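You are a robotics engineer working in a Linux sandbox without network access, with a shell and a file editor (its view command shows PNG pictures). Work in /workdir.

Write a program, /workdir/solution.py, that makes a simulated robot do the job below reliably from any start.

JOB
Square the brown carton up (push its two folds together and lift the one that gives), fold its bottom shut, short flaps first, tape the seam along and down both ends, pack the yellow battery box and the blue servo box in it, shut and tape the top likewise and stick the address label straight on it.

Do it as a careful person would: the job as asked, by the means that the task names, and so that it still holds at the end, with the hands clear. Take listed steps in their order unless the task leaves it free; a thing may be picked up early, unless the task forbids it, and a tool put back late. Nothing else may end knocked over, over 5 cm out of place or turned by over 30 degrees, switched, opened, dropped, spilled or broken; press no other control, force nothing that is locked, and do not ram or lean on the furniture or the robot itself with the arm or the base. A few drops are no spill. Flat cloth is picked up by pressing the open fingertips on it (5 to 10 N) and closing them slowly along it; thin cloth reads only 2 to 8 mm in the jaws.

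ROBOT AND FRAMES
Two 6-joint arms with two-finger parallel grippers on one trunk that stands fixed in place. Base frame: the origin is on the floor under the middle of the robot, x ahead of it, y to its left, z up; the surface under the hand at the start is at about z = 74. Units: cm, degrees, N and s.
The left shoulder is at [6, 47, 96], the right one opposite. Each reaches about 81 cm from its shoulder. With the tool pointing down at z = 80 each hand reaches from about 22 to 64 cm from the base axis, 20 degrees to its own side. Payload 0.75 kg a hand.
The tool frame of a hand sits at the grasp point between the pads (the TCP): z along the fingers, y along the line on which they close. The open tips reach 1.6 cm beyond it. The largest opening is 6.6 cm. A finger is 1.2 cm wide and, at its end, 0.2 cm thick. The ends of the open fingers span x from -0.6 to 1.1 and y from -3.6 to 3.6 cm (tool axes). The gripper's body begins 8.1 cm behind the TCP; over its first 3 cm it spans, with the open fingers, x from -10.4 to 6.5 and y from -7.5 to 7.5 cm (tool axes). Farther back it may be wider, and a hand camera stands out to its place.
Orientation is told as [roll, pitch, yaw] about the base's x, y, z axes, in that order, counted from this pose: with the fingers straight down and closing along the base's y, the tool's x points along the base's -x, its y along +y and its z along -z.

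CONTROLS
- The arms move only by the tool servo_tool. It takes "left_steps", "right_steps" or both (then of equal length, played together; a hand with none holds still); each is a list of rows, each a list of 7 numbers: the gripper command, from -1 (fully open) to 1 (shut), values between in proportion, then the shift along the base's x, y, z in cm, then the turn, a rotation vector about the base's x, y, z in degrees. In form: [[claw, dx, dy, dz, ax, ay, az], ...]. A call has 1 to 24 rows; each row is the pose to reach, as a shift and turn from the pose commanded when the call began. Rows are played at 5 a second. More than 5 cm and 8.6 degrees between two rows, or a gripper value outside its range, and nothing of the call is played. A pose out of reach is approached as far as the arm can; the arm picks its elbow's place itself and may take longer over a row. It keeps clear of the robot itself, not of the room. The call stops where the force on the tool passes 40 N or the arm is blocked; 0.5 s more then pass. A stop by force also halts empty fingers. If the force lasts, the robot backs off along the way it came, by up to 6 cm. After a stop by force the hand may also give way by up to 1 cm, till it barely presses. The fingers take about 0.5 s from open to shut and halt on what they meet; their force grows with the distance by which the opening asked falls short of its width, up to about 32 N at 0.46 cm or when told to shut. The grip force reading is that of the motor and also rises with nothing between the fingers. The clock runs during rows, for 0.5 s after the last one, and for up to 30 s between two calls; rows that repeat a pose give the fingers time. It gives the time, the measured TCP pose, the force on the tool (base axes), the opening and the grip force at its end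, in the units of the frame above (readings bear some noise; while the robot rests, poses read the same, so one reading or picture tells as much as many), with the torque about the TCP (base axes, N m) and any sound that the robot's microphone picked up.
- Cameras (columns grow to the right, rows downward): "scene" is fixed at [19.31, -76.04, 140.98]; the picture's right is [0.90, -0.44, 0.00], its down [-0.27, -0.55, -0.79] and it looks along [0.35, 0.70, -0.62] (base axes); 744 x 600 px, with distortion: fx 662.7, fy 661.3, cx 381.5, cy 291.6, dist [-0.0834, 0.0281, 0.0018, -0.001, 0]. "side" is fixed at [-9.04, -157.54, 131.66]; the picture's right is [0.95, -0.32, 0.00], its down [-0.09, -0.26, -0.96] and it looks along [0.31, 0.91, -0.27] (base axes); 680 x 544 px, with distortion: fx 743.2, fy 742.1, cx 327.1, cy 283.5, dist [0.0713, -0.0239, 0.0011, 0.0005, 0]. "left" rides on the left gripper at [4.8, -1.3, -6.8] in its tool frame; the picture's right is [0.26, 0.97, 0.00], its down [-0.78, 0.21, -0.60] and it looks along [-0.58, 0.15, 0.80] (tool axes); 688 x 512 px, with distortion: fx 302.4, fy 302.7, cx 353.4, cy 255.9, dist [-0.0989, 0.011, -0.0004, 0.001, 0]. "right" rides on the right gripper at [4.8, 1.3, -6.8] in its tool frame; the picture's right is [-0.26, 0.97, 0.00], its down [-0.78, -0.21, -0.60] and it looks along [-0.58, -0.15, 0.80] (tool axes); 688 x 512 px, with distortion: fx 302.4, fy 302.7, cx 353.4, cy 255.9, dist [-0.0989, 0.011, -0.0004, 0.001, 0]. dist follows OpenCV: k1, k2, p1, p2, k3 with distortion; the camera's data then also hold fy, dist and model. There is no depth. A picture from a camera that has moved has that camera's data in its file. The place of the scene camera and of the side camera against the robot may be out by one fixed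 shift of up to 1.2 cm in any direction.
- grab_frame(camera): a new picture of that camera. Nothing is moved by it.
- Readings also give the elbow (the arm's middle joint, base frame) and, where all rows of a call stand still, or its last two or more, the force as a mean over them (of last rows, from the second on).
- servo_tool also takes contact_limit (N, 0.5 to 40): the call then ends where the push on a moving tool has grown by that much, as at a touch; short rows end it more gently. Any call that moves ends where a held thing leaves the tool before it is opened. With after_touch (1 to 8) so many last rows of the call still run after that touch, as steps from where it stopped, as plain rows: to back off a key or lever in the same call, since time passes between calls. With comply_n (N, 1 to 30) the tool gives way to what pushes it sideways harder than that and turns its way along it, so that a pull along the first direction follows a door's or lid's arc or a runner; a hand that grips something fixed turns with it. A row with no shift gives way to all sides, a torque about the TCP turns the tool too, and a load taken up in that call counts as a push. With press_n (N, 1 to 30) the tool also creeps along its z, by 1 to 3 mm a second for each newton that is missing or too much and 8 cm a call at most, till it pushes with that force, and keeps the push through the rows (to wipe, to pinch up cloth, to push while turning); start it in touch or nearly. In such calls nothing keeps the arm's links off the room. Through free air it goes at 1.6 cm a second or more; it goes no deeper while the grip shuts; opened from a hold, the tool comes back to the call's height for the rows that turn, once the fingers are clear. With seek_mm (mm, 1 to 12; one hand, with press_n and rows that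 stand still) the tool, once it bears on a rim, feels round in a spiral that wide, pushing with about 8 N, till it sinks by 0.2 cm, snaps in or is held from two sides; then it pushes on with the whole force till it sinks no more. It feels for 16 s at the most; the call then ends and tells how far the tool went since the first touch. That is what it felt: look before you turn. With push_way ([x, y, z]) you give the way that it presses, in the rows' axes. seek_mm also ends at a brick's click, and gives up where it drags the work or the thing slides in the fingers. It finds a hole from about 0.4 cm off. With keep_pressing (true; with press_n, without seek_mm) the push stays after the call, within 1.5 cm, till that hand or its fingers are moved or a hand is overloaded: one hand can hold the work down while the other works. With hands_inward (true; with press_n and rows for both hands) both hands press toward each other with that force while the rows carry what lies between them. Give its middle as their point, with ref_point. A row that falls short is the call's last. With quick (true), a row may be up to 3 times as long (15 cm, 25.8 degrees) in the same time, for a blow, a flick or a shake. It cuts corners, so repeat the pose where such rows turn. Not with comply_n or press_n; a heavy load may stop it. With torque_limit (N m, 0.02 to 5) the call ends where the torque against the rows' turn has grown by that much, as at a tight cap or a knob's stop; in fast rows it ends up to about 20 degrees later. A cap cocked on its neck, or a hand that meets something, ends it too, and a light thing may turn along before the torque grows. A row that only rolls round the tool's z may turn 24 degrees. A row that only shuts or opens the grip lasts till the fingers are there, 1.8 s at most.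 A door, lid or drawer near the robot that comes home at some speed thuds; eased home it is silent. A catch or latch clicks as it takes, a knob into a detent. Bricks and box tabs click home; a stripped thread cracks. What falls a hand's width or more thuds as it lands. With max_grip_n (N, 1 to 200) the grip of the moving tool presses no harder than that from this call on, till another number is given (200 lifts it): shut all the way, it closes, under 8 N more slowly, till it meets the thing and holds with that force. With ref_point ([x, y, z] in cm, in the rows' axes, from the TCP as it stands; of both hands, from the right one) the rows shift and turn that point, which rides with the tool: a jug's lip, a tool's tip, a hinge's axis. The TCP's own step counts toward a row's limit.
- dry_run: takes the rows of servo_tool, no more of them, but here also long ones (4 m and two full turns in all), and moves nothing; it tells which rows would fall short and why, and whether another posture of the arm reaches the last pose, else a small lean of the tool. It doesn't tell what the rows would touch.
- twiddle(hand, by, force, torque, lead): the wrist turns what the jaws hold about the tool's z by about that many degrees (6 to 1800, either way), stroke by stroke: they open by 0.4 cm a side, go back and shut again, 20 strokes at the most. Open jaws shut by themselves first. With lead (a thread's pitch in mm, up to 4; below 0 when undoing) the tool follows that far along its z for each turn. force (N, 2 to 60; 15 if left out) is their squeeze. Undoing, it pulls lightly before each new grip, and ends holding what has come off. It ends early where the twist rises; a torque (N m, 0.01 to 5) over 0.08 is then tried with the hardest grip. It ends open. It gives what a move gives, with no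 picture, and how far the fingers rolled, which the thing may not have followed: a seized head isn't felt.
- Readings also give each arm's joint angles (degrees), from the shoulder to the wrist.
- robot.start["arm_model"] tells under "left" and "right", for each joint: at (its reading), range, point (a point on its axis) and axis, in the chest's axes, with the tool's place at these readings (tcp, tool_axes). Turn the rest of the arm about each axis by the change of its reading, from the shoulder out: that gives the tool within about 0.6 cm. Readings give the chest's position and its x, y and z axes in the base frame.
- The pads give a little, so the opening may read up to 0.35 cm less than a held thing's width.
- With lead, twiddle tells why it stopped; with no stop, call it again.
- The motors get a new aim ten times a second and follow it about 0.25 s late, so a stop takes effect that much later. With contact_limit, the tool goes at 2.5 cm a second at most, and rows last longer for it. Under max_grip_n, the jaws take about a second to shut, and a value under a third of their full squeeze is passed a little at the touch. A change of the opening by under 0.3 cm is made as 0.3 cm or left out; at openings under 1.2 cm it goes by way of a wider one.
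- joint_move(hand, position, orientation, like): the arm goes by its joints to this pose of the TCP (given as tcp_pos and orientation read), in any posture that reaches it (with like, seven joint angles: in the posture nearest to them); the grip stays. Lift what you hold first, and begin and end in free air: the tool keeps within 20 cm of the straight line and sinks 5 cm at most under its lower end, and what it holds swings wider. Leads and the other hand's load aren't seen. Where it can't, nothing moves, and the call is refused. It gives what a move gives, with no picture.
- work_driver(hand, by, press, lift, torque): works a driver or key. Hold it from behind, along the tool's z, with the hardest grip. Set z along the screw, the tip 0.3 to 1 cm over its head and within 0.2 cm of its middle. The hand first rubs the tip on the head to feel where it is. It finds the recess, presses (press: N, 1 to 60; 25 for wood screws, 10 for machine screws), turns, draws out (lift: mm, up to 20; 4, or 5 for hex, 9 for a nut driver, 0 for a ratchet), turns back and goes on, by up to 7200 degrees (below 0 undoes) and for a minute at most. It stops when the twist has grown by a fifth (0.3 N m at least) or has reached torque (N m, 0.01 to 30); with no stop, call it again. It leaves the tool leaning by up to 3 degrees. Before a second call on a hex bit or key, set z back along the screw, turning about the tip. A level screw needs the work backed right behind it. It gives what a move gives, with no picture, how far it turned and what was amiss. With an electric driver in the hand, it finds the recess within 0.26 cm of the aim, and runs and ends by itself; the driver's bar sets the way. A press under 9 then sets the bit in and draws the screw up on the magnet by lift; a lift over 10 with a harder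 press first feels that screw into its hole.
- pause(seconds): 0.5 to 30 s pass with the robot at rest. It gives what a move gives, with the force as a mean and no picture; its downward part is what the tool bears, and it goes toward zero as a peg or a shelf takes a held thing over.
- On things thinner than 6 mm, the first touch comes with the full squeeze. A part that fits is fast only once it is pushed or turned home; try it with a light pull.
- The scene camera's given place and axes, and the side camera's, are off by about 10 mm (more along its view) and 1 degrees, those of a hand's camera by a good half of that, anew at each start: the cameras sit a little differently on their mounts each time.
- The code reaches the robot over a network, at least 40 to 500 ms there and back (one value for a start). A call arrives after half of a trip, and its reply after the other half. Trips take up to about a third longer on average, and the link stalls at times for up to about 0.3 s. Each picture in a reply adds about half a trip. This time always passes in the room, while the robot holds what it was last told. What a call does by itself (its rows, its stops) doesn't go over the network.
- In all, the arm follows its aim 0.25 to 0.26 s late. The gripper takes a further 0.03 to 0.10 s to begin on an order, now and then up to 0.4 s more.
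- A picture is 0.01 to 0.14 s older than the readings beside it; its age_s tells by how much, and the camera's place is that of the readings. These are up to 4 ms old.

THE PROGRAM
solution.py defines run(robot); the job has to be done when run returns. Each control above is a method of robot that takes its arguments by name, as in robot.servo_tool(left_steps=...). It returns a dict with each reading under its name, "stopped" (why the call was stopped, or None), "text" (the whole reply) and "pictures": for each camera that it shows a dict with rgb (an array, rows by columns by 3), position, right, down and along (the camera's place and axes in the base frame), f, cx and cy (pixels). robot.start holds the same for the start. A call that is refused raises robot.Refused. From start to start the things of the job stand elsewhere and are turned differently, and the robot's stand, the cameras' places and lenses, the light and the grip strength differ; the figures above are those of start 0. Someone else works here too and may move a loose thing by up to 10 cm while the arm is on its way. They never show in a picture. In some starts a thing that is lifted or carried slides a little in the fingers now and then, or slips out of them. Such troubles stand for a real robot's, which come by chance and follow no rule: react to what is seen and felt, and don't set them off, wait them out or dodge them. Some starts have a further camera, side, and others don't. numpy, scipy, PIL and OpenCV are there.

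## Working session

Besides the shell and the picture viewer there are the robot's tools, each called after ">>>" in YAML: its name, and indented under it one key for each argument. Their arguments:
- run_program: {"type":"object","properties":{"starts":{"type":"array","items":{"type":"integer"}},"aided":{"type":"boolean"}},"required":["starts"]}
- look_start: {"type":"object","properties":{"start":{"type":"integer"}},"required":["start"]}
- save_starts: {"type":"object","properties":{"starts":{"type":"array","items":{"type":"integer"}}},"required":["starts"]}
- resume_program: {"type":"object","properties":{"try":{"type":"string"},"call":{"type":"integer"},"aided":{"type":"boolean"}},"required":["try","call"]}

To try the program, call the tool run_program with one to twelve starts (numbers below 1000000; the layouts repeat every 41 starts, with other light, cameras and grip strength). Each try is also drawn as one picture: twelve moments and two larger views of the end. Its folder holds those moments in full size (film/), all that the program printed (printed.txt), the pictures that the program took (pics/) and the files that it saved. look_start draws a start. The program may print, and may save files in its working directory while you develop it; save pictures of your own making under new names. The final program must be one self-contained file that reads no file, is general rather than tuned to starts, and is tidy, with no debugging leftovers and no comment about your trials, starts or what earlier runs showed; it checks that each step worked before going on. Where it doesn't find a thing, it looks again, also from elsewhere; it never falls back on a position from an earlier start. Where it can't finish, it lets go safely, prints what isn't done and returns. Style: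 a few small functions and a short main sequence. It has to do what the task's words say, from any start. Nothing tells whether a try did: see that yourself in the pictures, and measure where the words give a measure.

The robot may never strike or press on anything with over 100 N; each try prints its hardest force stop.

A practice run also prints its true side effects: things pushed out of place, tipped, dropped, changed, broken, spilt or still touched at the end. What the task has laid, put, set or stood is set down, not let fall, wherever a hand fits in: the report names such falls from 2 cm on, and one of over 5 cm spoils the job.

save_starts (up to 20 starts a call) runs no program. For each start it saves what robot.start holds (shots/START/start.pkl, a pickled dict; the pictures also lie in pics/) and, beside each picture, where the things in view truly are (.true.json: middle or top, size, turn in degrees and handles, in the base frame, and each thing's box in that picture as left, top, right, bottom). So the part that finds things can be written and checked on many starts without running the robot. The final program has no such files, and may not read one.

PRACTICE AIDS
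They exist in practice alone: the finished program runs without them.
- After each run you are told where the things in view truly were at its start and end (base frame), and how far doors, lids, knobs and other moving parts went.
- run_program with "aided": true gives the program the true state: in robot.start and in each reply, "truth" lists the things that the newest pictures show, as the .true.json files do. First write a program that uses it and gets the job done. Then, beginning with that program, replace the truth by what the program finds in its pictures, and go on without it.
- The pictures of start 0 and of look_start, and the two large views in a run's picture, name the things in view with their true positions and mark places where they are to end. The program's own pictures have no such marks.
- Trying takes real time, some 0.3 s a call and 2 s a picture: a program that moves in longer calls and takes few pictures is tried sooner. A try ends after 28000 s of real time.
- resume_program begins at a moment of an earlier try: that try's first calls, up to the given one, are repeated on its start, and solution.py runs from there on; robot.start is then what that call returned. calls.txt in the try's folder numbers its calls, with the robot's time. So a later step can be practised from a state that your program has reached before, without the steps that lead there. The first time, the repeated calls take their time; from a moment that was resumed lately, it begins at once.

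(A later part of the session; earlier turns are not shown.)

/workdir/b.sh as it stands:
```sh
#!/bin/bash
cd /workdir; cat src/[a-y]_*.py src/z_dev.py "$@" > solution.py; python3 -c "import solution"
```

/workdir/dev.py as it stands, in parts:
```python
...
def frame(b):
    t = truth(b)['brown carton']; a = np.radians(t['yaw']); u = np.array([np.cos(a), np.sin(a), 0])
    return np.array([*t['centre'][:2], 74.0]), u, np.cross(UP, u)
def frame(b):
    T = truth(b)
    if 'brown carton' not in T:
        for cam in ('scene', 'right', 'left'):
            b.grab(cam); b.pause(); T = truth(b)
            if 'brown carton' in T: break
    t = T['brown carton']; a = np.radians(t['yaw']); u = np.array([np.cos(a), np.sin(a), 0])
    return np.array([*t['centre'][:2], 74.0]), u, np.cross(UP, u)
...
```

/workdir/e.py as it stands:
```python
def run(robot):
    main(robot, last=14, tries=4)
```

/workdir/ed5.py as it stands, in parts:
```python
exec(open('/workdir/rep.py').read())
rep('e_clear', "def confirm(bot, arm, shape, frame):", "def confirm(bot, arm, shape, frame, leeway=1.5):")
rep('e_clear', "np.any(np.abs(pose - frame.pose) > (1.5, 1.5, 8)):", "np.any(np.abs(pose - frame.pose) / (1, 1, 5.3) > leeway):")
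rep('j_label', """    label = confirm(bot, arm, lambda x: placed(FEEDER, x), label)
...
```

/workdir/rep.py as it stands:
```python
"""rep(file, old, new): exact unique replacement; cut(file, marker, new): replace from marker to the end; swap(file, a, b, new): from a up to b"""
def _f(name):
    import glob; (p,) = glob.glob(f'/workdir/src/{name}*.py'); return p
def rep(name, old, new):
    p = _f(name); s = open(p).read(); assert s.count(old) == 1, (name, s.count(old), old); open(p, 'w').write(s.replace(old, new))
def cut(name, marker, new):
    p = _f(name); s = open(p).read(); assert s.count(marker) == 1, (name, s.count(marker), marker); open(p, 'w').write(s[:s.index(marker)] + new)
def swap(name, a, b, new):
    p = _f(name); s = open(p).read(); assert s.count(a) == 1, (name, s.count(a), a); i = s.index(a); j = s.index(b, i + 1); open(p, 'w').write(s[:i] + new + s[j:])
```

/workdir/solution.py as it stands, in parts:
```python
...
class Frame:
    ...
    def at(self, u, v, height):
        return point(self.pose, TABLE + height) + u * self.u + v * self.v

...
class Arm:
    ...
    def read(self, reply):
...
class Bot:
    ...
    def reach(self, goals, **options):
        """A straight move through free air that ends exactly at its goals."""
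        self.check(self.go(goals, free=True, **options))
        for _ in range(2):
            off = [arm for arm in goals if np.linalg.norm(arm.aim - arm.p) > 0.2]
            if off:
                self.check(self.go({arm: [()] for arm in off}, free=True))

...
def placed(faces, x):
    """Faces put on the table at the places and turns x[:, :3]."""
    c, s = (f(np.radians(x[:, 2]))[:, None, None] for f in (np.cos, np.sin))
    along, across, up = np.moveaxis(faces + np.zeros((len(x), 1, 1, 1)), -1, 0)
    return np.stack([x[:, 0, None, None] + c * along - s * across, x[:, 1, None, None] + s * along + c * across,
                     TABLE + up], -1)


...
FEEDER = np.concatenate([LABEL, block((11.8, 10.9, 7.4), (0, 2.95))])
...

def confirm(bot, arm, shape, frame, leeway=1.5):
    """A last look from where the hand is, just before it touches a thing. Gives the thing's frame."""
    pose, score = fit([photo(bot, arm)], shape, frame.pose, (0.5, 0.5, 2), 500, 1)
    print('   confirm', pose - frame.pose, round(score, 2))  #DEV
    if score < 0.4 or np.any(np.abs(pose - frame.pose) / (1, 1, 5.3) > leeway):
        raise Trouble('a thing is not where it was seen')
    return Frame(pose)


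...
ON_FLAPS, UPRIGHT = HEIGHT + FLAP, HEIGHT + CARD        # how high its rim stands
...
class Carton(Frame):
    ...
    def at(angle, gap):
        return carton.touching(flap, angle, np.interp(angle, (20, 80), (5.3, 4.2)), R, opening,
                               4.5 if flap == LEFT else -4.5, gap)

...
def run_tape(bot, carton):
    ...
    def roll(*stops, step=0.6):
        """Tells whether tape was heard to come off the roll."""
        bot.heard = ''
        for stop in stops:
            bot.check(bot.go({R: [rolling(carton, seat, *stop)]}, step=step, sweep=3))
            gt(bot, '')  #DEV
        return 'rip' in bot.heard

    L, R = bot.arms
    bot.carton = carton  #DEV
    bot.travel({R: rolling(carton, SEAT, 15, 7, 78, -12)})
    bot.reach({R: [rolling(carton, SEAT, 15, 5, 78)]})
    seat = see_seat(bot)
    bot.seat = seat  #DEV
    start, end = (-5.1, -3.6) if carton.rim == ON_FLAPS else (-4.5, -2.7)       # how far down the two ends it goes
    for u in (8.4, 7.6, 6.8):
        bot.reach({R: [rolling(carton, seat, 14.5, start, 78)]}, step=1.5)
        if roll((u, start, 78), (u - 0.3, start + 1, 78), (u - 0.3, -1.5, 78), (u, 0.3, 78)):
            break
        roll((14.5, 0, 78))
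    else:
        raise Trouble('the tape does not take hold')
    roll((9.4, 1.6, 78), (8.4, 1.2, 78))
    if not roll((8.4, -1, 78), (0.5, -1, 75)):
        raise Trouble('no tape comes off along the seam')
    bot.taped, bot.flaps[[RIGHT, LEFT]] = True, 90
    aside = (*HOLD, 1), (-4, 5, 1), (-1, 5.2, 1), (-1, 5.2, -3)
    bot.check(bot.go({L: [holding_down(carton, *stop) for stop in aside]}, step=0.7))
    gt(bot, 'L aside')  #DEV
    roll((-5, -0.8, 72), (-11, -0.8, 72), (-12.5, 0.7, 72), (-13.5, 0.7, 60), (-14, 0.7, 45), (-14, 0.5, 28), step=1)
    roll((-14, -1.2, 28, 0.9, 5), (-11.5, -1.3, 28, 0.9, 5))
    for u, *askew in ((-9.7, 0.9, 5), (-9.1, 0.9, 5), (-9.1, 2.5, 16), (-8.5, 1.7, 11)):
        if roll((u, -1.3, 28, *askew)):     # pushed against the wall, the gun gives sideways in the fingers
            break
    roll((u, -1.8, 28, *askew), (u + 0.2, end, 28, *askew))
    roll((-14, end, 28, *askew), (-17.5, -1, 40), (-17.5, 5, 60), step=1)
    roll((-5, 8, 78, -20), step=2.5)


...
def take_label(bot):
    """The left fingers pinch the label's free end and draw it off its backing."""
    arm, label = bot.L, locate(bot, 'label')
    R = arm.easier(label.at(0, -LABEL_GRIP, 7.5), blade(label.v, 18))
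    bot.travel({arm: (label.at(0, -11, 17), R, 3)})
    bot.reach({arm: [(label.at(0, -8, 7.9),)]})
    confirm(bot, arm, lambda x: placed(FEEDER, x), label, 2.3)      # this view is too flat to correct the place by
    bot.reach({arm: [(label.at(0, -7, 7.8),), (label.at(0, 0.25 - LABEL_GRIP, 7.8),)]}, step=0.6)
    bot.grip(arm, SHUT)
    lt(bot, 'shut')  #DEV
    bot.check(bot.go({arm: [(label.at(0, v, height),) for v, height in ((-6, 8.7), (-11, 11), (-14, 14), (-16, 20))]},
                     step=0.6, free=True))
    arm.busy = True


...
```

```bash
cd /workdir && python3 - <<'E'
exec(open('/workdir/rep.py').read())
rep('j_', """    bot.reach({arm: [(label.at(0, -8, 7.9),)]})
    confirm(bot, arm, lambda x: placed(FEEDER, x), label, 2.3)      # this view is too flat to correct the place by
""", """    bot.reach({arm: [(label.at(0, -8, 7.9),)]})
""")
rep('e_', "def confirm(bot, arm, shape, frame, leeway=1.5):", "def confirm(bot, arm, shape, frame):")
rep('e_', "np.any(np.abs(pose - frame.pose) / (1, 1, 5.3) > leeway)", "np.any(np.abs(pose - frame.pose) > (1.5, 1.5, 8))")
rep('h_', "    start, end = (-5.1, -3.6) if carton.rim == ON_FLAPS else (-4.5, -2.7)       # how far down the two ends it goes\n",
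          "    start, end = -4.5, -3.6 if carton.rim == ON_FLAPS else -2.7     # how far down the two ends it goes\n")
rep('h_', "    roll((-14, -1.2, 28, 0.9, 5), (-11.5, -1.3, 28, 0.9, 5))\n", "    touched = roll((-14, -1.2, 28, 0.9, 5), (-11.5, -1.3, 28, 0.9, 5))\n")
rep('h_', "        if roll((u, -1.3, 28, *askew)):     # pushed against the wall, the gun gives sideways in the fingers\n",
          "        if roll((u, -1.3, 28, *askew)) or touched:      # against the wall, the gun gives sideways in the fingers\n")
E
./b.sh e.py && python3 final.py && wc solution.py final/solution.py
```

```text
undefined []
unused globals []
unused methods []
unused attributes []
unused in plan_packing {'_foot'}
NO GLOBAL top x
NO GLOBAL top half
NO GLOBAL top z
NO GLOBAL top y
1999 lines
  2236  14375 108265 solution.py
  1998  12630  93688 final/solution.py
  4234  27005 201953 total
```

>>> run_program:
  starts: [261,262,263,264,265,266,267,268]
  aided: true

```text
start 261: the program ran to its end; ended at 2200 s after 914 calls; force stops 0; side effects: none; picture: runs/130_start261/film.png
truly, at the start (base frame, cm): brown carton middle [43.8, -10.5, 74.2], turned -68.0 degrees; yellow battery box middle [51.5, 8.2, 75.7], turned 152.0 degrees; brown carton inside top [40.2, -12.0, 81.3], turned -68.0 degrees; blue servo box middle [38.2, 13.7, 75.4], turned 113.0 degrees; address label middle [64.0, 12.9, 81.5], turned -91.0 degrees; brown carton left bottom flap middle [35.5, -10.7, 74.8], turned to 0.0 degrees (shut 90.0, open 0.0); brown carton front bottom flap middle [36.3, -13.6, 74.2], turned to 0.0 degrees (shut 90.0, open 0.0); brown carton left wall middle [42.7, -7.7, 74.8], turned to 2.0 degrees (shut 90.0, open 0.0); brown carton back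 bottom flap middle [41.6, -26.5, 75.1], turned to 0.0 degrees (shut 90.0, open 0.0); brown carton left top flap middle [49.8, -4.8, 74.8], turned to 0.0 degrees (shut 90.0, open 0.0); brown carton right bottom flap middle [43.1, -29.2, 74.4], turned to -0.0 degrees (shut 90.0, open 0.0); brown carton back wall middle [49.2, -23.4, 75.1], turned to 178.0 degrees (shut 90.0, open 0.0); brown carton front top flap middle [51.3, -7.4, 74.2], turned to 0.0 degrees (shut 90.0, open 0.0); brown carton right wall middle [50.3, -26.2, 74.4], turned to 2.0 degrees (shut 90.0, open 0.0); brown carton back top flap middle [56.7, -20.3, 75.1], turned to 0.0 degrees (shut 90.0, open 0.0); label feeder middle [66.6, 12.9, 77.7], turned -91.0 degrees
truly, at the end (base frame, cm): brown carton middle [33.9, -19.6, 78.7], turned 159.0 degrees; yellow battery box middle [36.1, -12.3, 76.1], turned 69.0 degrees; brown carton inside top [36.5, -12.9, 74.8], turned 159.0 degrees; blue servo box middle [36.7, -11.3, 79.2], turned 69.0 degrees; address label middle [34.9, -15.4, 83.5], turned -112.0 degrees; red tape gun middle [54.3, -39.9, 76.9], turned -1.0 degrees
truly, parts that move: brown carton left bottom flap turns from 90 (shut) to 0 (open) degrees: 0 at the start, 0 to 171.6 on the way, 94.6 at the end; brown carton front bottom flap turns from 90 (shut) to 0 (open) degrees: 0 at the start, -1.8 to 90.7 on the way, 90 at the end; brown carton left wall turns from 90 (shut) to 0 (open) degrees: 2 at the start, 2 to 135 on the way, 87.2 at the end; brown carton back bottom flap turns from 90 (shut) to 0 (open) degrees: 0 at the start, -50.1 to 90.5 on the way, 90 at the end; brown carton left top flap turns from 90 (shut) to 0 (open) degrees: 0 at the start, -0.2 to 168.5 on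 the way, 92.9 at the end; brown carton right bottom flap turns from 90 (shut) to 0 (open) degrees: -0 at the start, -1.2 to 170.1 on the way, 93.5 at the end; brown carton back wall turns from 90 (shut) to 0 (open) degrees: 178 at the start, 45 to 178 on the way, 92.8 at the end; brown carton front top flap turns from 90 (shut) to 0 (open) degrees: 0 at the start, -1 to 90.5 on the way, 90.3 at the end

start 262: the program ran to its end; ended at 2418 s after 932 calls; force stops 0; side effects: none; picture: runs/130_start262/film.png
truly, at the start (base frame, cm): brown carton middle [49.7, -18.3, 74.2], turned -101.0 degrees; yellow battery box middle [35.3, -0.9, 75.7], turned -176.0 degrees; brown carton inside top [45.8, -17.5, 81.3], turned -101.0 degrees; blue servo box middle [35.6, 8.6, 75.4], turned -177.0 degrees; address label middle [48.7, 1.2, 81.5], turned -98.0 degrees; brown carton front bottom flap middle [41.7, -16.7, 74.2], turned to 0.0 degrees (shut 90.0, open 0.0); brown carton left bottom flap middle [42.7, -13.9, 74.8], turned to 0.0 degrees (shut 90.0, open 0.0); brown carton back bottom flap middle [39.1, -30.5, 75.1], turned to 0.0 degrees (shut 90.0, open 0.0); brown carton right bottom flap middle [39.0, -33.5, 74.4], turned to -0.0 degrees (shut 90.0, open 0.0); brown carton left wall middle [50.3, -15.3, 74.8], turned to 2.0 degrees (shut 90.0, open 0.0); brown carton back wall middle [47.1, -32.0, 75.1], turned to 178.0 degrees (shut 90.0, open 0.0); brown carton right wall middle [46.6, -35.0, 74.4], turned to 2.0 degrees (shut 90.0, open 0.0); label feeder middle [51.2, 0.9, 77.7], turned -98.0 degrees; brown carton left top flap middle [57.9, -16.7, 74.8], turned to 0.0 degrees (shut 90.0, open 0.0); brown carton front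 top flap middle [57.7, -19.8, 74.2], turned to 0.0 degrees (shut 90.0, open 0.0); brown carton back top flap middle [55.1, -33.5, 75.1], turned to 0.0 degrees (shut 90.0, open 0.0)
truly, at the end (base frame, cm): brown carton middle [36.3, -22.3, 78.7], turned 154.0 degrees; blue servo box middle [39.7, -14.0, 79.2], turned -116.0 degrees; address label middle [39.0, -15.5, 83.5], turned -117.0 degrees; red tape gun middle [43.6, -51.3, 76.9], turned 6.0 degrees; brown carton front top flap middle [37.8, -19.1, 83.3], turned to 90.4 degrees (shut 90.0, open 0.0)
truly, parts that move: brown carton front bottom flap turns from 90 (shut) to 0 (open) degrees: 0 at the start, -1.6 to 90.8 on the way, 90 at the end; brown carton left bottom flap turns from 90 (shut) to 0 (open) degrees: 0 at the start, 0 to 166.7 on the way, 95 at the end; brown carton back bottom flap turns from 90 (shut) to 0 (open) degrees: 0 at the start, -52.1 to 90.6 on the way, 90 at the end; brown carton right bottom flap turns from 90 (shut) to 0 (open) degrees: -0 at the start, -1.3 to 172 on the way, 94.9 at the end; brown carton left wall turns from 90 (shut) to 0 (open) degrees: 2 at the start, 2 to 135 on the way, 87.3 at the end; brown carton back wall turns from 90 (shut) to 0 (open) degrees: 178 at the start, 45 to 178 on the way, 92.7 at the end; brown carton right wall turns from 90 (shut) to 0 (open) degrees: 2 at the start, 2 to 135 on the way, 87.3 at the end; brown carton left top flap turns from 90 (shut) to 0 (open) degrees: 0 at the start, 0 to 169.7 on the way, 96.4 at the end

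start 263: the program ran to its end; ended at 2087 s after 879 calls; force stops 0; side effects: none; picture: runs/130_start263/film.png
truly, at the start (base frame, cm): brown carton middle [39.9, -15.4, 74.2], turned -91.0 degrees; yellow battery box middle [44.8, 9.6, 75.7], turned 43.0 degrees; brown carton inside top [36.0, -15.3, 81.3], turned -91.0 degrees; blue servo box middle [33.6, 6.9, 75.4], turned 56.0 degrees; address label middle [56.8, 4.2, 81.5], turned -107.0 degrees; brown carton left bottom flap middle [32.2, -12.3, 74.8], turned to 0.0 degrees (shut 90.0, open 0.0); brown carton front bottom flap middle [31.8, -15.3, 74.2], turned to 0.0 degrees (shut 90.0, open 0.0); brown carton left wall middle [40.0, -12.4, 74.8], turned to 2.0 degrees (shut 90.0, open 0.0); brown carton back bottom flap middle [31.6, -29.3, 75.1], turned to 0.0 degrees (shut 90.0, open 0.0); label feeder middle [59.3, 3.4, 77.7], turned -107.0 degrees; brown carton back wall middle [39.7, -29.4, 75.1], turned to 178.0 degrees (shut 90.0, open 0.0); brown carton left top flap middle [47.7, -12.5, 74.8], turned to 0.0 degrees (shut 90.0, open 0.0); brown carton right bottom flap middle [31.9, -32.3, 74.4], turned to -0.0 degrees (shut 90.0, open 0.0); brown carton right wall middle [39.7, -32.4, 74.4], turned to 2.0 degrees (shut 90.0, open 0.0); brown carton front top flap middle [48.1, -15.5, 74.2], turned to 0.0 degrees (shut 90.0, open 0.0); brown carton back top flap middle [47.8, -29.5, 75.1], turned to 0.0 degrees (shut 90.0, open 0.0)
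truly, at the end (base frame, cm): brown carton middle [34.3, -19.5, 78.7], turned 160.0 degrees; yellow battery box middle [36.0, -12.3, 76.1], turned 70.0 degrees; brown carton inside top [36.8, -12.7, 74.8], turned 160.0 degrees; blue servo box middle [36.9, -11.1, 79.2], turned 71.0 degrees; address label middle [35.5, -15.5, 83.5], turned -111.0 degrees; red tape gun middle [44.7, -46.4, 76.9], turned 0.0 degrees
truly, parts that move: brown carton left bottom flap turns from 90 (shut) to 0 (open) degrees: 0 at the start, 0 to 172 on the way, 91.4 at the end; brown carton front bottom flap turns from 90 (shut) to 0 (open) degrees: 0 at the start, -2.5 to 90.8 on the way, 90 at the end; brown carton left wall turns from 90 (shut) to 0 (open) degrees: 2 at the start, 2 to 135 on the way, 87.2 at the end; brown carton back bottom flap turns from 90 (shut) to 0 (open) degrees: 0 at the start, -49.9 to 90.6 on the way, 90 at the end; brown carton back wall turns from 90 (shut) to 0 (open) degrees: 178 at the start, 45 to 178 on the way, 92.8 at the end; brown carton left top flap turns from 90 (shut) to 0 (open) degrees: 0 at the start, -1.8 to 164.6 on the way, 95.5 at the end; brown carton right bottom flap turns from 90 (shut) to 0 (open) degrees: -0 at the start, -1 to 170.9 on the way, 97 at the end; brown carton right wall turns from 90 (shut) to 0 (open) degrees: 2 at the start, 2 to 135 on the way, 87.2 at the end

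start 264: the program ran to its end; ended at 2136 s after 919 calls; force stops 0; side effects: none; picture: runs/130_start264/film.png
truly, at the start (base frame, cm): brown carton middle [41.2, -4.6, 74.2], turned -74.0 degrees; yellow battery box middle [37.0, 15.6, 75.7], turned 173.0 degrees; brown carton inside top [37.4, -5.7, 81.3], turned -74.0 degrees; blue servo box middle [37.2, 22.3, 75.4], turned -176.0 degrees; address label middle [55.8, 16.5, 81.5], turned -100.0 degrees; brown carton back bottom flap middle [37.1, -20.3, 75.1], turned to 0.0 degrees (shut 90.0, open 0.0); brown carton front bottom flap middle [33.4, -6.8, 74.2], turned to 0.0 degrees (shut 90.0, open 0.0); brown carton left bottom flap middle [32.9, -3.8, 74.8], turned to 0.0 degrees (shut 90.0, open 0.0); brown carton right bottom flap middle [38.3, -23.1, 74.4], turned to -0.0 degrees (shut 90.0, open 0.0); brown carton back wall middle [45.0, -18.1, 75.1], turned to 178.0 degrees (shut 90.0, open 0.0); brown carton left wall middle [40.4, -1.7, 74.8], turned to 2.0 degrees (shut 90.0, open 0.0); label feeder middle [58.3, 16.0, 77.7], turned -100.0 degrees; brown carton back top flap middle [52.8, -15.9, 75.1], turned to 0.0 degrees (shut 90.0, open 0.0); brown carton left top flap middle [47.8, 0.4, 74.8], turned to 0.0 degrees (shut 90.0, open 0.0); brown carton front top flap middle [49.0, -2.4, 74.2], turned to 0.0 degrees (shut 90.0, open 0.0); red tape gun middle [43.3, -35.1, 76.9], turned 3.0 degrees
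truly, at the end (base frame, cm): brown carton middle [34.6, -18.8, 78.7], turned 160.0 degrees; yellow battery box middle [36.7, -11.5, 76.1], turned 70.0 degrees; brown carton inside top [37.0, -12.1, 74.8], turned 160.0 degrees; blue servo box middle [37.2, -10.1, 79.2], turned 70.0 degrees; address label middle [35.7, -14.9, 83.5], turned -110.0 degrees; red tape gun middle [43.4, -35.4, 76.9], turned 2.0 degrees
truly, parts that move: brown carton back bottom flap turns from 90 (shut) to 0 (open) degrees: 0 at the start, -48.3 to 90.8 on the way, 90 at the end; brown carton front bottom flap turns from 90 (shut) to 0 (open) degrees: 0 at the start, -2.2 to 90.9 on the way, 90 at the end; brown carton left bottom flap turns from 90 (shut) to 0 (open) degrees: 0 at the start, 0 to 172 on the way, 94.2 at the end; brown carton right bottom flap turns from 90 (shut) to 0 (open) degrees: -0 at the start, -0.7 to 171.4 on the way, 93.9 at the end; brown carton back wall turns from 90 (shut) to 0 (open) degrees: 178 at the start, 45 to 178 on the way, 92.7 at the end; brown carton left wall turns from 90 (shut) to 0 (open) degrees: 2 at the start, 2 to 135 on the way, 87.3 at the end; brown carton back top flap turns from 90 (shut) to 0 (open) degrees: 0 at the start, -2.8 to 90.5 on the way, 90.4 at the end; brown carton left top flap turns from 90 (shut) to 0 (open) degrees: 0 at the start, -0.5 to 169.5 on the way, 96.3 at the end

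start 265: the program ran to its end; ended at 2129 s after 883 calls; force stops 0; side effects: none; picture: runs/130_start265/film.png
truly, at the start (base frame, cm): brown carton middle [45.7, -12.4, 74.2], turned -102.0 degrees; yellow battery box middle [47.9, 6.7, 75.7], turned 114.0 degrees; brown carton inside top [41.9, -11.5, 81.3], turned -102.0 degrees; blue servo box middle [37.4, 6.1, 75.4], turned 94.0 degrees; address label middle [62.8, 9.1, 81.5], turned -89.0 degrees; brown carton front bottom flap middle [37.8, -10.7, 74.2], turned to 0.0 degrees (shut 90.0, open 0.0); brown carton left bottom flap middle [38.8, -7.8, 74.8], turned to 0.0 degrees (shut 90.0, open 0.0); brown carton back bottom flap middle [34.8, -24.3, 75.1], turned to 0.0 degrees (shut 90.0, open 0.0); brown carton left wall middle [46.4, -9.4, 74.8], turned to 2.0 degrees (shut 90.0, open 0.0); brown carton right bottom flap middle [34.6, -27.4, 74.4], turned to -0.0 degrees (shut 90.0, open 0.0); brown carton back wall middle [42.8, -26.1, 75.1], turned to 178.0 degrees (shut 90.0, open 0.0); brown carton right wall middle [42.2, -29.0, 74.4], turned to 2.0 degrees (shut 90.0, open 0.0); brown carton left top flap middle [53.9, -11.1, 74.8], turned to 0.0 degrees (shut 90.0, open 0.0); brown carton front top flap middle [53.7, -14.1, 74.2], turned to 0.0 degrees (shut 90.0, open 0.0); brown carton back top flap middle [50.8, -27.8, 75.1], turned to 0.0 degrees (shut 90.0, open 0.0); brown carton right top flap middle [49.7, -30.6, 74.4], turned to -0.0 degrees (shut 90.0, open 0.0)
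truly, at the end (base frame, cm): brown carton middle [33.6, -18.9, 78.7], turned 159.0 degrees; yellow battery box middle [36.0, -11.6, 76.1], turned 69.0 degrees; brown carton inside top [36.2, -12.1, 74.8], turned 159.0 degrees; blue servo box middle [36.4, -10.3, 79.2], turned 69.0 degrees; address label middle [34.8, -14.9, 83.5], turned -112.0 degrees; red tape gun middle [45.2, -44.6, 76.9], turned -1.0 degrees
truly, parts that move: brown carton front bottom flap turns from 90 (shut) to 0 (open) degrees: 0 at the start, -0.2 to 90.9 on the way, 90 at the end; brown carton left bottom flap turns from 90 (shut) to 0 (open) degrees: 0 at the start, 0 to 172 on the way, 93.6 at the end; brown carton back bottom flap turns from 90 (shut) to 0 (open) degrees: 0 at the start, -50.7 to 90.8 on the way, 90 at the end; brown carton left wall turns from 90 (shut) to 0 (open) degrees: 2 at the start, 2 to 135 on the way, 87.2 at the end; brown carton right bottom flap turns from 90 (shut) to 0 (open) degrees: -0 at the start, -1.2 to 172 on the way, 97.9 at the end; brown carton back wall turns from 90 (shut) to 0 (open) degrees: 178 at the start, 45 to 178 on the way, 92.8 at the end; brown carton right wall turns from 90 (shut) to 0 (open) degrees: 2 at the start, 2 to 135 on the way, 87.2 at the end; brown carton left top flap turns from 90 (shut) to 0 (open) degrees: 0 at the start, -0.3 to 172 on the way, 96.4 at the end

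start 266: the program ran to its end; ended at 2059 s after 875 calls; force stops 0; side effects: none; picture: runs/130_start266/film.png
truly, at the start (base frame, cm): brown carton middle [40.9, -11.2, 74.2], turned -86.0 degrees; yellow battery box middle [40.9, 8.7, 75.7], turned -80.0 degrees; brown carton inside top [37.0, -11.5, 81.3], turned -86.0 degrees; blue servo box middle [31.4, 8.2, 75.4], turned 102.0 degrees; address label middle [53.9, 8.8, 81.5], turned -87.0 degrees; brown carton back bottom flap middle [33.8, -25.7, 75.1], turned to 0.0 degrees (shut 90.0, open 0.0); brown carton back wall middle [42.0, -25.2, 75.1], turned to 178.0 degrees (shut 90.0, open 0.0); brown carton right bottom flap middle [34.4, -28.7, 74.4], turned to -0.0 degrees (shut 90.0, open 0.0); brown carton right wall middle [42.2, -28.2, 74.4], turned to 2.0 degrees (shut 90.0, open 0.0); brown carton front bottom flap middle [32.8, -11.8, 74.2], turned to 0.0 degrees (shut 90.0, open 0.0); brown carton left bottom flap middle [33.0, -8.8, 74.8], turned to 0.0 degrees (shut 90.0, open 0.0); brown carton left wall middle [40.7, -8.2, 74.8], turned to 2.0 degrees (shut 90.0, open 0.0); brown carton back top flap middle [50.1, -24.6, 75.1], turned to 0.0 degrees (shut 90.0, open 0.0); brown carton right top flap middle [49.9, -27.6, 74.4], turned to -0.0 degrees (shut 90.0, open 0.0); brown carton front top flap middle [49.1, -10.6, 74.2], turned to 0.0 degrees (shut 90.0, open 0.0); brown carton left top flap middle [48.5, -7.6, 74.8], turned to 0.0 degrees (shut 90.0, open 0.0)
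truly, at the end (base frame, cm): brown carton middle [34.4, -18.4, 78.7], turned 159.0 degrees; yellow battery box middle [36.7, -11.0, 76.1], turned -111.0 degrees; brown carton inside top [36.9, -11.7, 74.8], turned 159.0 degrees; blue servo box middle [37.3, -9.9, 79.2], turned 68.0 degrees; address label middle [35.6, -14.6, 83.5], turned -112.0 degrees; red tape gun middle [45.1, -46.3, 76.9], turned -1.0 degrees
truly, parts that move: brown carton back bottom flap turns from 90 (shut) to 0 (open) degrees: 0 at the start, -50 to 90.7 on the way, 90 at the end; brown carton back wall turns from 90 (shut) to 0 (open) degrees: 178 at the start, 45 to 178 on the way, 92.7 at the end; brown carton right bottom flap turns from 90 (shut) to 0 (open) degrees: -0 at the start, -0.4 to 170.7 on the way, 95.3 at the end; brown carton right wall turns from 90 (shut) to 0 (open) degrees: 2 at the start, 2 to 135 on the way, 87.3 at the end; brown carton front bottom flap turns from 90 (shut) to 0 (open) degrees: 0 at the start, -1 to 90.9 on the way, 90 at the end; brown carton left bottom flap turns from 90 (shut) to 0 (open) degrees: 0 at the start, 0 to 172 on the way, 94.1 at the end; brown carton left wall turns from 90 (shut) to 0 (open) degrees: 2 at the start, 2 to 135 on the way, 87.3 at the end; brown carton back top flap turns from 90 (shut) to 0 (open) degrees: 0 at the start, -1.4 to 90.6 on the way, 90.4 at the end

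start 267: the program ran to its end; ended at 2086 s after 886 calls; force stops 0; side effects: none; picture: runs/130_start267/film.png
truly, at the start (base frame, cm): brown carton middle [41.4, -5.5, 74.2], turned -52.0 degrees; yellow battery box middle [45.2, 17.9, 75.7], turned -90.0 degrees; brown carton inside top [38.3, -8.0, 81.3], turned -52.0 degrees; blue servo box middle [32.9, 15.3, 75.4], turned 44.0 degrees; address label middle [55.2, 18.6, 81.5], turned -86.0 degrees; brown carton left bottom flap middle [33.4, -8.0, 74.8], turned to 0.0 degrees (shut 90.0, open 0.0); brown carton front bottom flap middle [35.0, -10.6, 74.2], turned to 0.0 degrees (shut 90.0, open 0.0); brown carton left wall middle [39.5, -3.2, 74.8], turned to 2.0 degrees (shut 90.0, open 0.0); brown carton left top flap middle [45.6, 1.6, 74.8], turned to 0.0 degrees (shut 90.0, open 0.0); brown carton back bottom flap middle [43.7, -21.5, 75.1], turned to 0.0 degrees (shut 90.0, open 0.0); brown carton front top flap middle [47.8, -0.5, 74.2], turned to 0.0 degrees (shut 90.0, open 0.0); brown carton back wall middle [50.1, -16.5, 75.1], turned to 178.0 degrees (shut 90.0, open 0.0); brown carton right bottom flap middle [45.9, -23.7, 74.4], turned to -0.0 degrees (shut 90.0, open 0.0); brown carton right wall middle [51.9, -18.9, 74.4], turned to 2.0 degrees (shut 90.0, open 0.0); brown carton back top flap middle [56.4, -11.5, 75.1], turned to 0.0 degrees (shut 90.0, open 0.0); brown carton right top flap middle [58.0, -14.1, 74.4], turned to -0.0 degrees (shut 90.0, open 0.0)
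truly, at the end (base frame, cm): brown carton middle [34.4, -18.9, 78.7], turned 161.0 degrees; yellow battery box middle [37.0, -11.3, 76.1], turned -110.0 degrees; brown carton inside top [36.8, -12.1, 74.8], turned 161.0 degrees; blue servo box middle [37.2, -10.6, 79.2], turned 71.0 degrees; address label middle [35.2, -14.8, 83.5], turned -110.0 degrees; red tape gun middle [50.5, -35.3, 76.9], turned -6.0 degrees
truly, parts that move: brown carton left bottom flap turns from 90 (shut) to 0 (open) degrees: 0 at the start, 0 to 171.4 on the way, 94.6 at the end; brown carton front bottom flap turns from 90 (shut) to 0 (open) degrees: 0 at the start, -1.4 to 90.8 on the way, 90 at the end; brown carton left wall turns from 90 (shut) to 0 (open) degrees: 2 at the start, 2 to 135 on the way, 87.4 at the end; brown carton left top flap turns from 90 (shut) to 0 (open) degrees: 0 at the start, 0 to 169.8 on the way, 94 at the end; brown carton back bottom flap turns from 90 (shut) to 0 (open) degrees: 0 at the start, -49.3 to 90.5 on the way, 90 at the end; brown carton front top flap turns from 90 (shut) to 0 (open) degrees: 0 at the start, -2.4 to 90.6 on the way, 90.4 at the end; brown carton back wall turns from 90 (shut) to 0 (open) degrees: 178 at the start, 45 to 178 on the way, 92.6 at the end; brown carton right bottom flap turns from 90 (shut) to 0 (open) degrees: -0 at the start, -1.3 to 169.6 on the way, 90.9 at the end

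start 268: the program ran to its end; ended at 2266 s after 881 calls; force stops 0; side effects: none; picture: runs/130_start268/film.png
truly, at the start (base frame, cm): brown carton middle [30.7, -10.5, 74.2], turned -81.0 degrees; yellow battery box middle [38.0, 10.5, 75.7], turned -92.0 degrees; brown carton inside top [26.8, -11.2, 81.3], turned -81.0 degrees; blue servo box middle [29.7, 9.3, 75.4], turned -49.0 degrees; address label middle [50.3, 11.3, 81.5], turned -70.0 degrees; brown carton left wall middle [30.3, -7.5, 74.8], turned to 2.0 degrees (shut 90.0, open 0.0); brown carton back wall middle [33.0, -24.3, 75.1], turned to 178.0 degrees (shut 90.0, open 0.0); brown carton left top flap middle [37.9, -6.3, 74.8], turned to 0.0 degrees (shut 90.0, open 0.0); brown carton front top flap middle [38.8, -9.2, 74.2], turned to 0.0 degrees (shut 90.0, open 0.0); brown carton left bottom flap middle [22.6, -8.8, 74.8], turned to 0.0 degrees (shut 90.0, open 0.0); brown carton back top flap middle [41.1, -23.0, 75.1], turned to 0.0 degrees (shut 90.0, open 0.0); brown carton front bottom flap middle [22.7, -11.8, 74.2], turned to 0.0 degrees (shut 90.0, open 0.0); brown carton back bottom flap middle [25.0, -25.6, 75.1], turned to 0.0 degrees (shut 90.0, open 0.0); red tape gun middle [42.8, -38.6, 76.9], turned 2.0 degrees; label feeder middle [52.7, 12.1, 77.7], turned -70.0 degrees
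truly, at the end (base frame, cm): brown carton middle [34.5, -19.1, 78.7], turned 160.0 degrees; yellow battery box middle [36.7, -11.8, 76.1], turned -111.0 degrees; brown carton inside top [37.0, -12.3, 74.8], turned 160.0 degrees; blue servo box middle [37.6, -10.5, 79.2], turned -110.0 degrees; address label middle [35.5, -15.2, 83.5], turned -111.0 degrees; red tape gun middle [43.2, -38.6, 76.9], turned -1.0 degrees
truly, parts that move: brown carton left wall turns from 90 (shut) to 0 (open) degrees: 2 at the start, 2 to 135 on the way, 87.2 at the end; brown carton back wall turns from 90 (shut) to 0 (open) degrees: 178 at the start, 45 to 178 on the way, 92.8 at the end; brown carton left top flap turns from 90 (shut) to 0 (open) degrees: 0 at the start, -0.6 to 169.4 on the way, 93.5 at the end; brown carton front top flap turns from 90 (shut) to 0 (open) degrees: 0 at the start, -1.7 to 90.5 on the way, 90.4 at the end; brown carton left bottom flap turns from 90 (shut) to 0 (open) degrees: 0 at the start, 0 to 172 on the way, 95.4 at the end; brown carton back top flap turns from 90 (shut) to 0 (open) degrees: 0 at the start, -2 to 90.4 on the way, 90.3 at the end; brown carton front bottom flap turns from 90 (shut) to 0 (open) degrees: 0 at the start, -1.7 to 90.7 on the way, 90 at the end; brown carton back bottom flap turns from 90 (shut) to 0 (open) degrees: 0 at the start, -48.9 to 90.6 on the way, 90 at the end
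```

```bash
cd /workdir && python3 s.py 130 | cut -c1-220
```

```text
### 130_start261 END
   drags 1 prises 1 pushes 1 creases 4 snaps 2 standing 0.73 seat 1.02 confirm 0.90 hang 0.90 tape 6.5/6.2 8.0/8.0
### 130_start262 END
  s4 a move was cut short (out of reach) <- swing_up let_go check [290]
  s9 MOVED? blue [ 35.   -47.58 265.  ] [ 36.31 -51.45  93.99]
  s9 the blue box does not lie ready <- pack_box pick_box plan_packing [581]
   drags 2 prises 1 pushes 1 creases 4 snaps 3 standing 0.71 seat 0.99 confirm 0.93 hang 1.00 tape 4.2/6.5 8.0/8.0
### 130_start263 END
   drags 1 prises 1 pushes 1 creases 4 snaps 2 standing 0.83 seat 0.95 confirm 1.03 hang 1.00 tape 4.2/6.5 8.0/8.0
### 130_start264 END
   drags 1 prises 1 pushes 1 creases 4 snaps 2 standing 0.74 seat 0.94 confirm 0.92 hang 0.97 tape 6.5/6.5 8.0/8.0
### 130_start265 END
   drags 1 prises 1 pushes 1 creases 4 snaps 2 standing 0.81 seat 0.98 confirm 0.96 hang 0.96 tape 4.5/6.5 8.0/8.0
### 130_start266 END
   drags 1 prises 1 pushes 1 creases 4 snaps 2 standing 0.85 seat 1.06 confirm 1.05 hang 0.93 tape 6.5/6.5 8.0/8.0
### 130_start267 END
   drags 1 prises 1 pushes 1 creases 4 snaps 2 standing 0.69 seat 0.90 confirm 0.84 hang 0.87 tape 4.5/6.5 8.0/8.0
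### 130_start268 END
   drags 1 prises 1 pushes 1 creases 4 snaps 2 standing 0.73 seat 0.86 confirm 0.84 hang 1.01 tape 4.2/6.5 8.0/4.7
```

View /workdir/runs/130_start262/film.png

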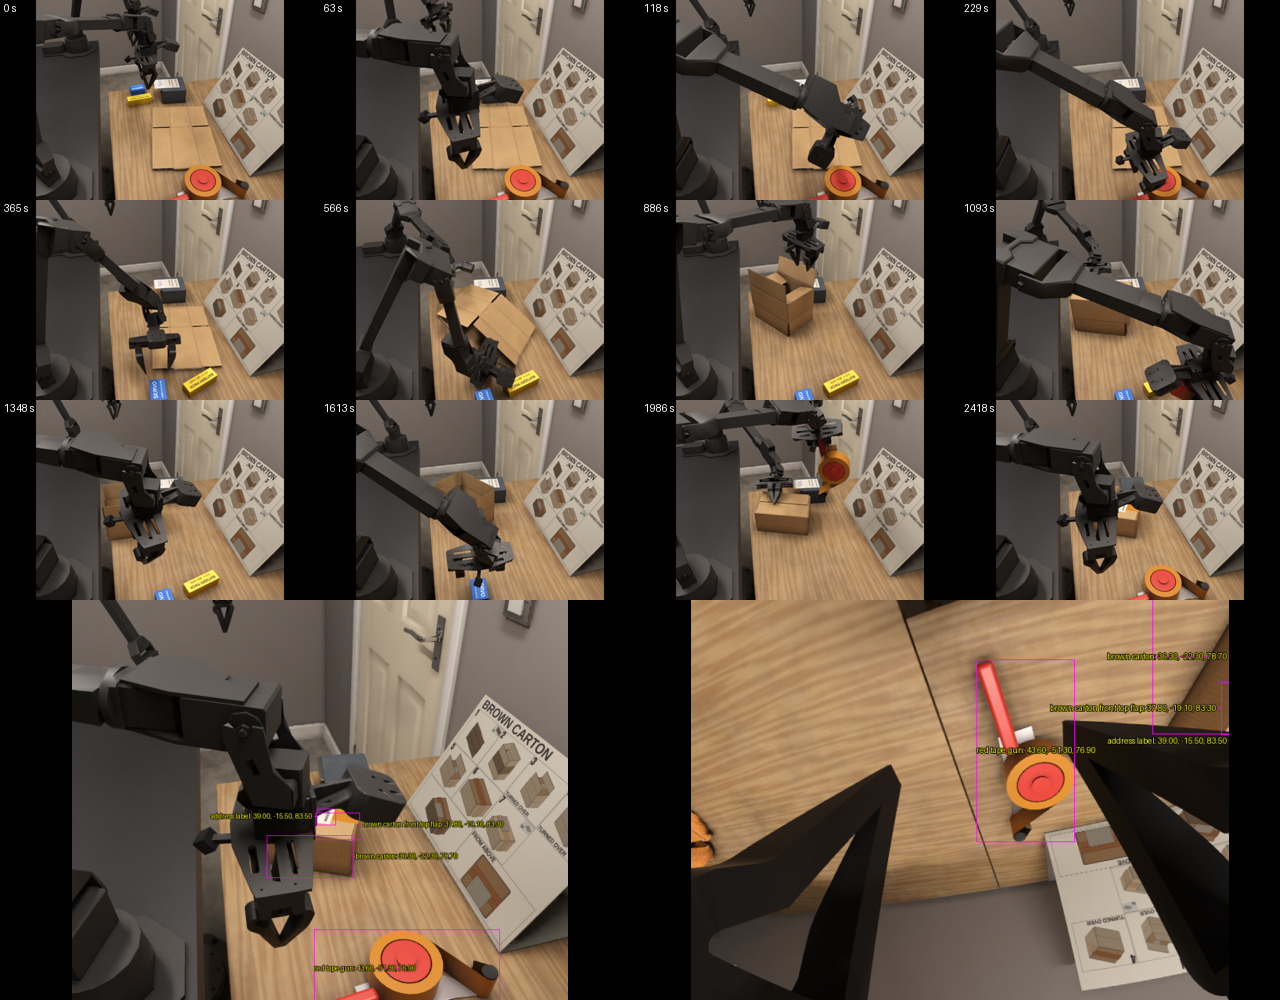

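```bash
cd /workdir && grep -n -B14 -A10 "FAILED" runs/130_start262/log.txt | head -40 | cut -c1-210; grep -n "def swing_up" -A42 src/g_flaps.py | cut -c1-150; grep -n "def let_go" -A14 src/*.py | cut -c1-170
```

```text
68-[258] at 135 L(-21.7 6.1 16.3) lag(0.1 -0.1 -0.2) F(6 -2 -3) R(2.2 -0.2 11.0) lag(-0.6 -0.3 -1.1) F(5 -10 10) bbf=-24 lbf=6 ltf=1 lw=135 C(38.9 -17.1 74.2) -43 t0
69-[259] back L(-21.7 6.1 16.3) lag(0.1 -0.2 -0.3) F(5 -1 -2) R(14.3 -0.4 16.4) lag(0.0 -0.1 -0.3) F(-2 -8 -0) bbf=-24 lbf=1 ltf=1 lw=81 C(38.3 -16.6 74.2) -44 t0
70-CKPT s2 call 261 time 663.7
71-   fits [ 38.2  -16.7  -43.51  81.03 -22.13] 0.89 [ 38.19 -16.72 -43.46  81.07 -22.05] 0.89
72-[272] seen bbf=-24 lbf=1 ltf=1 lw=81 C(38.3 -16.6 74.2) -44 t0
73-CKPT s3 call 272 time 696.6
74-== 4 standing it up (t=697)
75-   fits [ 38.25 -16.73 -43.54  81.18 -21.98] 0.87 [ 38.25 -16.69 -43.56  81.14 -21.82] 0.87
76-[280] seen bbf=-24 lbf=1 ltf=1 lw=81 C(38.3 -16.6 74.2) -44 t0
77-   skew 15
78-[286] pinched 0.26 [  47.9   -5.2  152.8 -142.5   32.4   60.7] R(2.1 -7.0 16.1) lag(0.0 -0.1 -0.1) F(-0 -4 0) bbf=-28 ftf=2 lbf=1 ltf=1 lw=81 C(38.3 -16.7 74.3) -44 t2
79-[288] tilt 90 [ 51.1  46.1  40.9 -13.2 100.3 -71.6] R(-0.0 7.5 19.2) lag(0.0 -0.1 0.3) F(-4 10 14) bbf=-3 btf=3 ftf=1 lbf=1 ltf=1 lw=80 C(29.9 -13.6 85.6) -56 t90
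80-    ![290]  right hand out of reach, approached as far as the arm can: row 4 (row 4: the arm is stretched; short by 0.3 cm and 0.0 degrees)
81-a move was cut short (out of reach)
82:FAILED at ['1398 stand_up', '1393 swing_up', '935 let_go', '315 check']
83-[290]  R(-1.3 7.7 23.8) lag(0.0 0.0 0.0) F(2 -5 -0) bbf=-15 btf=2 ftf=1 lbf=1 ltf=1 lw=80 C(29.8 -13.6 85.6) -56 t90
84-   standing [ 36.25 -10.53 -55.44  80.17   1.47   1.55 -18.23   0.84] 0.78
85-[302] seen bbf=-15 btf=2 ftf=1 lbf=1 ltf=1 lw=80 C(29.8 -13.6 85.6) -56 t90
86-CKPT s4 call 302 time 779.4
87-== 5 folding the short bottom flaps (t=779)
88-   standing [ 36.26 -10.53 -55.59  80.59   1.38   1.81 -17.19   0.21] 0.71
89-[310] seen bbf=-15 btf=2 ftf=1 lbf=1 ltf=1 lw=80 C(29.8 -13.6 85.6) -56 t90
90-[318] near L(-4.8 -0.1 16.0) lag(-0.4 0.1 -1.3) F(16 -3 3) R(10.0 0.2 19.3) lag(0.2 -0.2 -0.0) F(-2 -3 -1) bbf=-15 btf=2 lbf=104 ltf=1 lw=88 C(30.2 -14.5 85.8) -54 t90
91-[320] over L(-9.6 1.5 22.5) lag(-0.1 -0.0 -0.0) F(12 -2 0) R(10.1 0.3 19.3) lag(0.0 -0.3 -0.1) F(-1 -1 -2) bbf=-15 btf=1 lbf=53 ltf=1 lw=88 C(30.3 -14.6 85.8) -54 t90
92-[321] down L(-9.9 1.5 13.2) lag(-0.1 0.0 -0.5) F(2 -1 7) R(10.1 0.3 19.4) lag(0.1 -0.3 -0.1) F(-1 -1 -2) bbf=-15 btf=1 lbf=124 ltf=1 lw=88 C(30.3 -14.6 85.8) -54 t90
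--
180-   fits [ 48.34 -48.06  14.73] 1.64 [1.64 1.64]
181-   slip [-0.08  0.01  0.08 -0.04]
182-   slip [-0.04  0.04  0.07 -0.26]
183-[565] down R(0.3 3.3 2.3) lag(-0.3 -0.1 -0.1) F(-0 2 1) ltf=1 C(30.9 -15.9 78.7) 125 t90
184-   fits [ 37.33 -11.36  34.82] 1.82 [1.82 1.22 1.82 1.82]
185-   packed at [  0.27   0.68 -74.  ] [ 37.33 -11.36  34.82]
186-CKPT s8 call 570 time 1494.9
187-== 9 packing the blue box (t=1495)
188-   standing [ 36.61 -11.47 -55.12  92.05   0.77   1.45   0.73   1.46] 0.82
189-[577] seen R(-8.6 -8.7 24.1) lag(-0.1 -0.1 0.2) F(7 -5 -1) ltf=1 C(30.9 -15.9 78.7) 125 t90
190-   fits [ 36.31 -51.45  93.99] 1.48 [1.48 1.48]
191-MOVED? blue [ 35.   -47.58 265.  ] [ 36.31 -51.45  93.99]
192-   seen blue [ 36.31 -51.45  93.99] err [-0.25  0.02] -0.3 z 75.4
193-the blue box does not lie ready
83:def swing_up(bot, lying, flap):
84-    """Takes the lying carton by its upper bottom flap and swings it onto its top flaps."""
85-    def swung(tilt, skew):
86-        t, ahead = min(tilt / 67, 1), -21.6 * cos(max(tilt, 67) + 42) - WIDTH / 2
87-        frame = Frame(lying.pose + t * (goal - lying.pose))
88-        R = turn(frame.u, -np.interp(tilt, (0, 45, 65, 90), (32, 92, 105, 90))) @ tool(frame.v, -UP)
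89-        hinge = frame.at((1 - t) * middle, t * ahead - (1 - t) * HEIGHT / 2,
90-                         21.6 * sin(tilt + 42) + np.interp(tilt, (0, 15, 50, 67), (0, 1.2, 1.2, 0.4)))
91-        return hinge - 3 * R[:, 2], R @ turn(Y, skew)
92-
93-    arm, goal, middle = bot.R, work_place(bot, SHORT_WAY), WIDTH * cos(bot.corner)
94-    skew = max(range(-25, 26, 5),
95-               key=lambda a: min(arm.ease([swung(tilt, a) for tilt in range(0, 91, 3)]), 9) - abs(a) / 9)
96-    print('   skew', skew)  #DEV
97-    p, R = swung(0, skew)
98-    edge = lying.at(middle, -HEIGHT / 2 - 5 * cos(flap), 14.4 - 5 * sin(flap))
99-    bot.travel({arm: (edge - 6 * R[:, 2] + 3 * UP, R, OPEN)})
100-    bot.reach({arm: [(edge - 4 * R[:, 2],)]})
101-    bot.check(bot.move(arm, p, step=1))
102-    pinch(bot, arm)
103-    peek(bot, f'pinched {arm.width} {arm.q}')  #DEV
104-    bot.places['carton'], bot.rim, bot.flaps = goal, ON_FLAPS, np.array([0, 0, -15.0, 0])
105-    bot.check(bot.go({arm: [swung(a, skew) for a in (5, 10, 15, 22, 30, 40, 50, 58, 67, 73, 79, 85, 90)]},
106-                     step=1, sweep=3))
107-    peek(bot, f'tilt 90 {arm.q}')  #DEV
108-    let_go(bot, arm, 4, height=101)
109-
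110-
111-def stand_up(bot):
112-    if bot.rim is None:
113-        swing_up(bot, *square_up(bot))
114-    try:
115-        see_standing(bot)
116-    except Trouble:
117-        bot.places['carton'], bot.rim = opening_place(bot), None
118-        raise
119-
120-
121-def astride(carton, flap, lean, tip=0.0):
122-    """Tool axes for fingers on both sides of a short flap, leaning outward, and by tip toward the camera."""
123-    out = carton.outward(flap)
124-    R = tool(-cos(lean) * UP - sin(lean) * out, out if flap == NEAR else -out)
125-    return turn(R[:, 1], -tip) @ R
src/e_clear.py:80:def let_go(bot, arm, opening, height=89):
src/e_clear.py-81-    bot.grip(arm, opening)
src/e_clear.py-82-    bot.check(bot.move(arm, arm.aim - 5 * arm.aim_R[:, 2], step=1.5, free=True))
src/e_clear.py-83-    rise(bot, arm, height=height)
src/e_clear.py-84-
src/e_clear.py-85-
src/e_clear.py-86-def withdraw(bot, arm):
src/e_clear.py-87-    """Wherever the hand is, it eases off, lets go and rises."""
src/e_clear.py-88-    arm.rest()
src/e_clear.py-89-    arm.busy = False
src/e_clear.py-90-    if arm.p[2] < 97:
src/e_clear.py-91-        bot.move(arm, grip=min(max(arm.grip, arm.width + 1.6), OPEN), max_grip_n=200)
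src/e_clear.py-92-        backs = [arm.aim - back * arm.aim_R[:, 2] + UP for back in range(4, -1, -1)]
src/e_clear.py-93-        bot.move(arm, max(backs, key=lambda p: min(np.linalg.norm(arm.wrist(p, arm.aim_R)), 16.5)), step=1.2, free=True)
src/e_clear.py-94-        rise(bot, arm, height=97)
```

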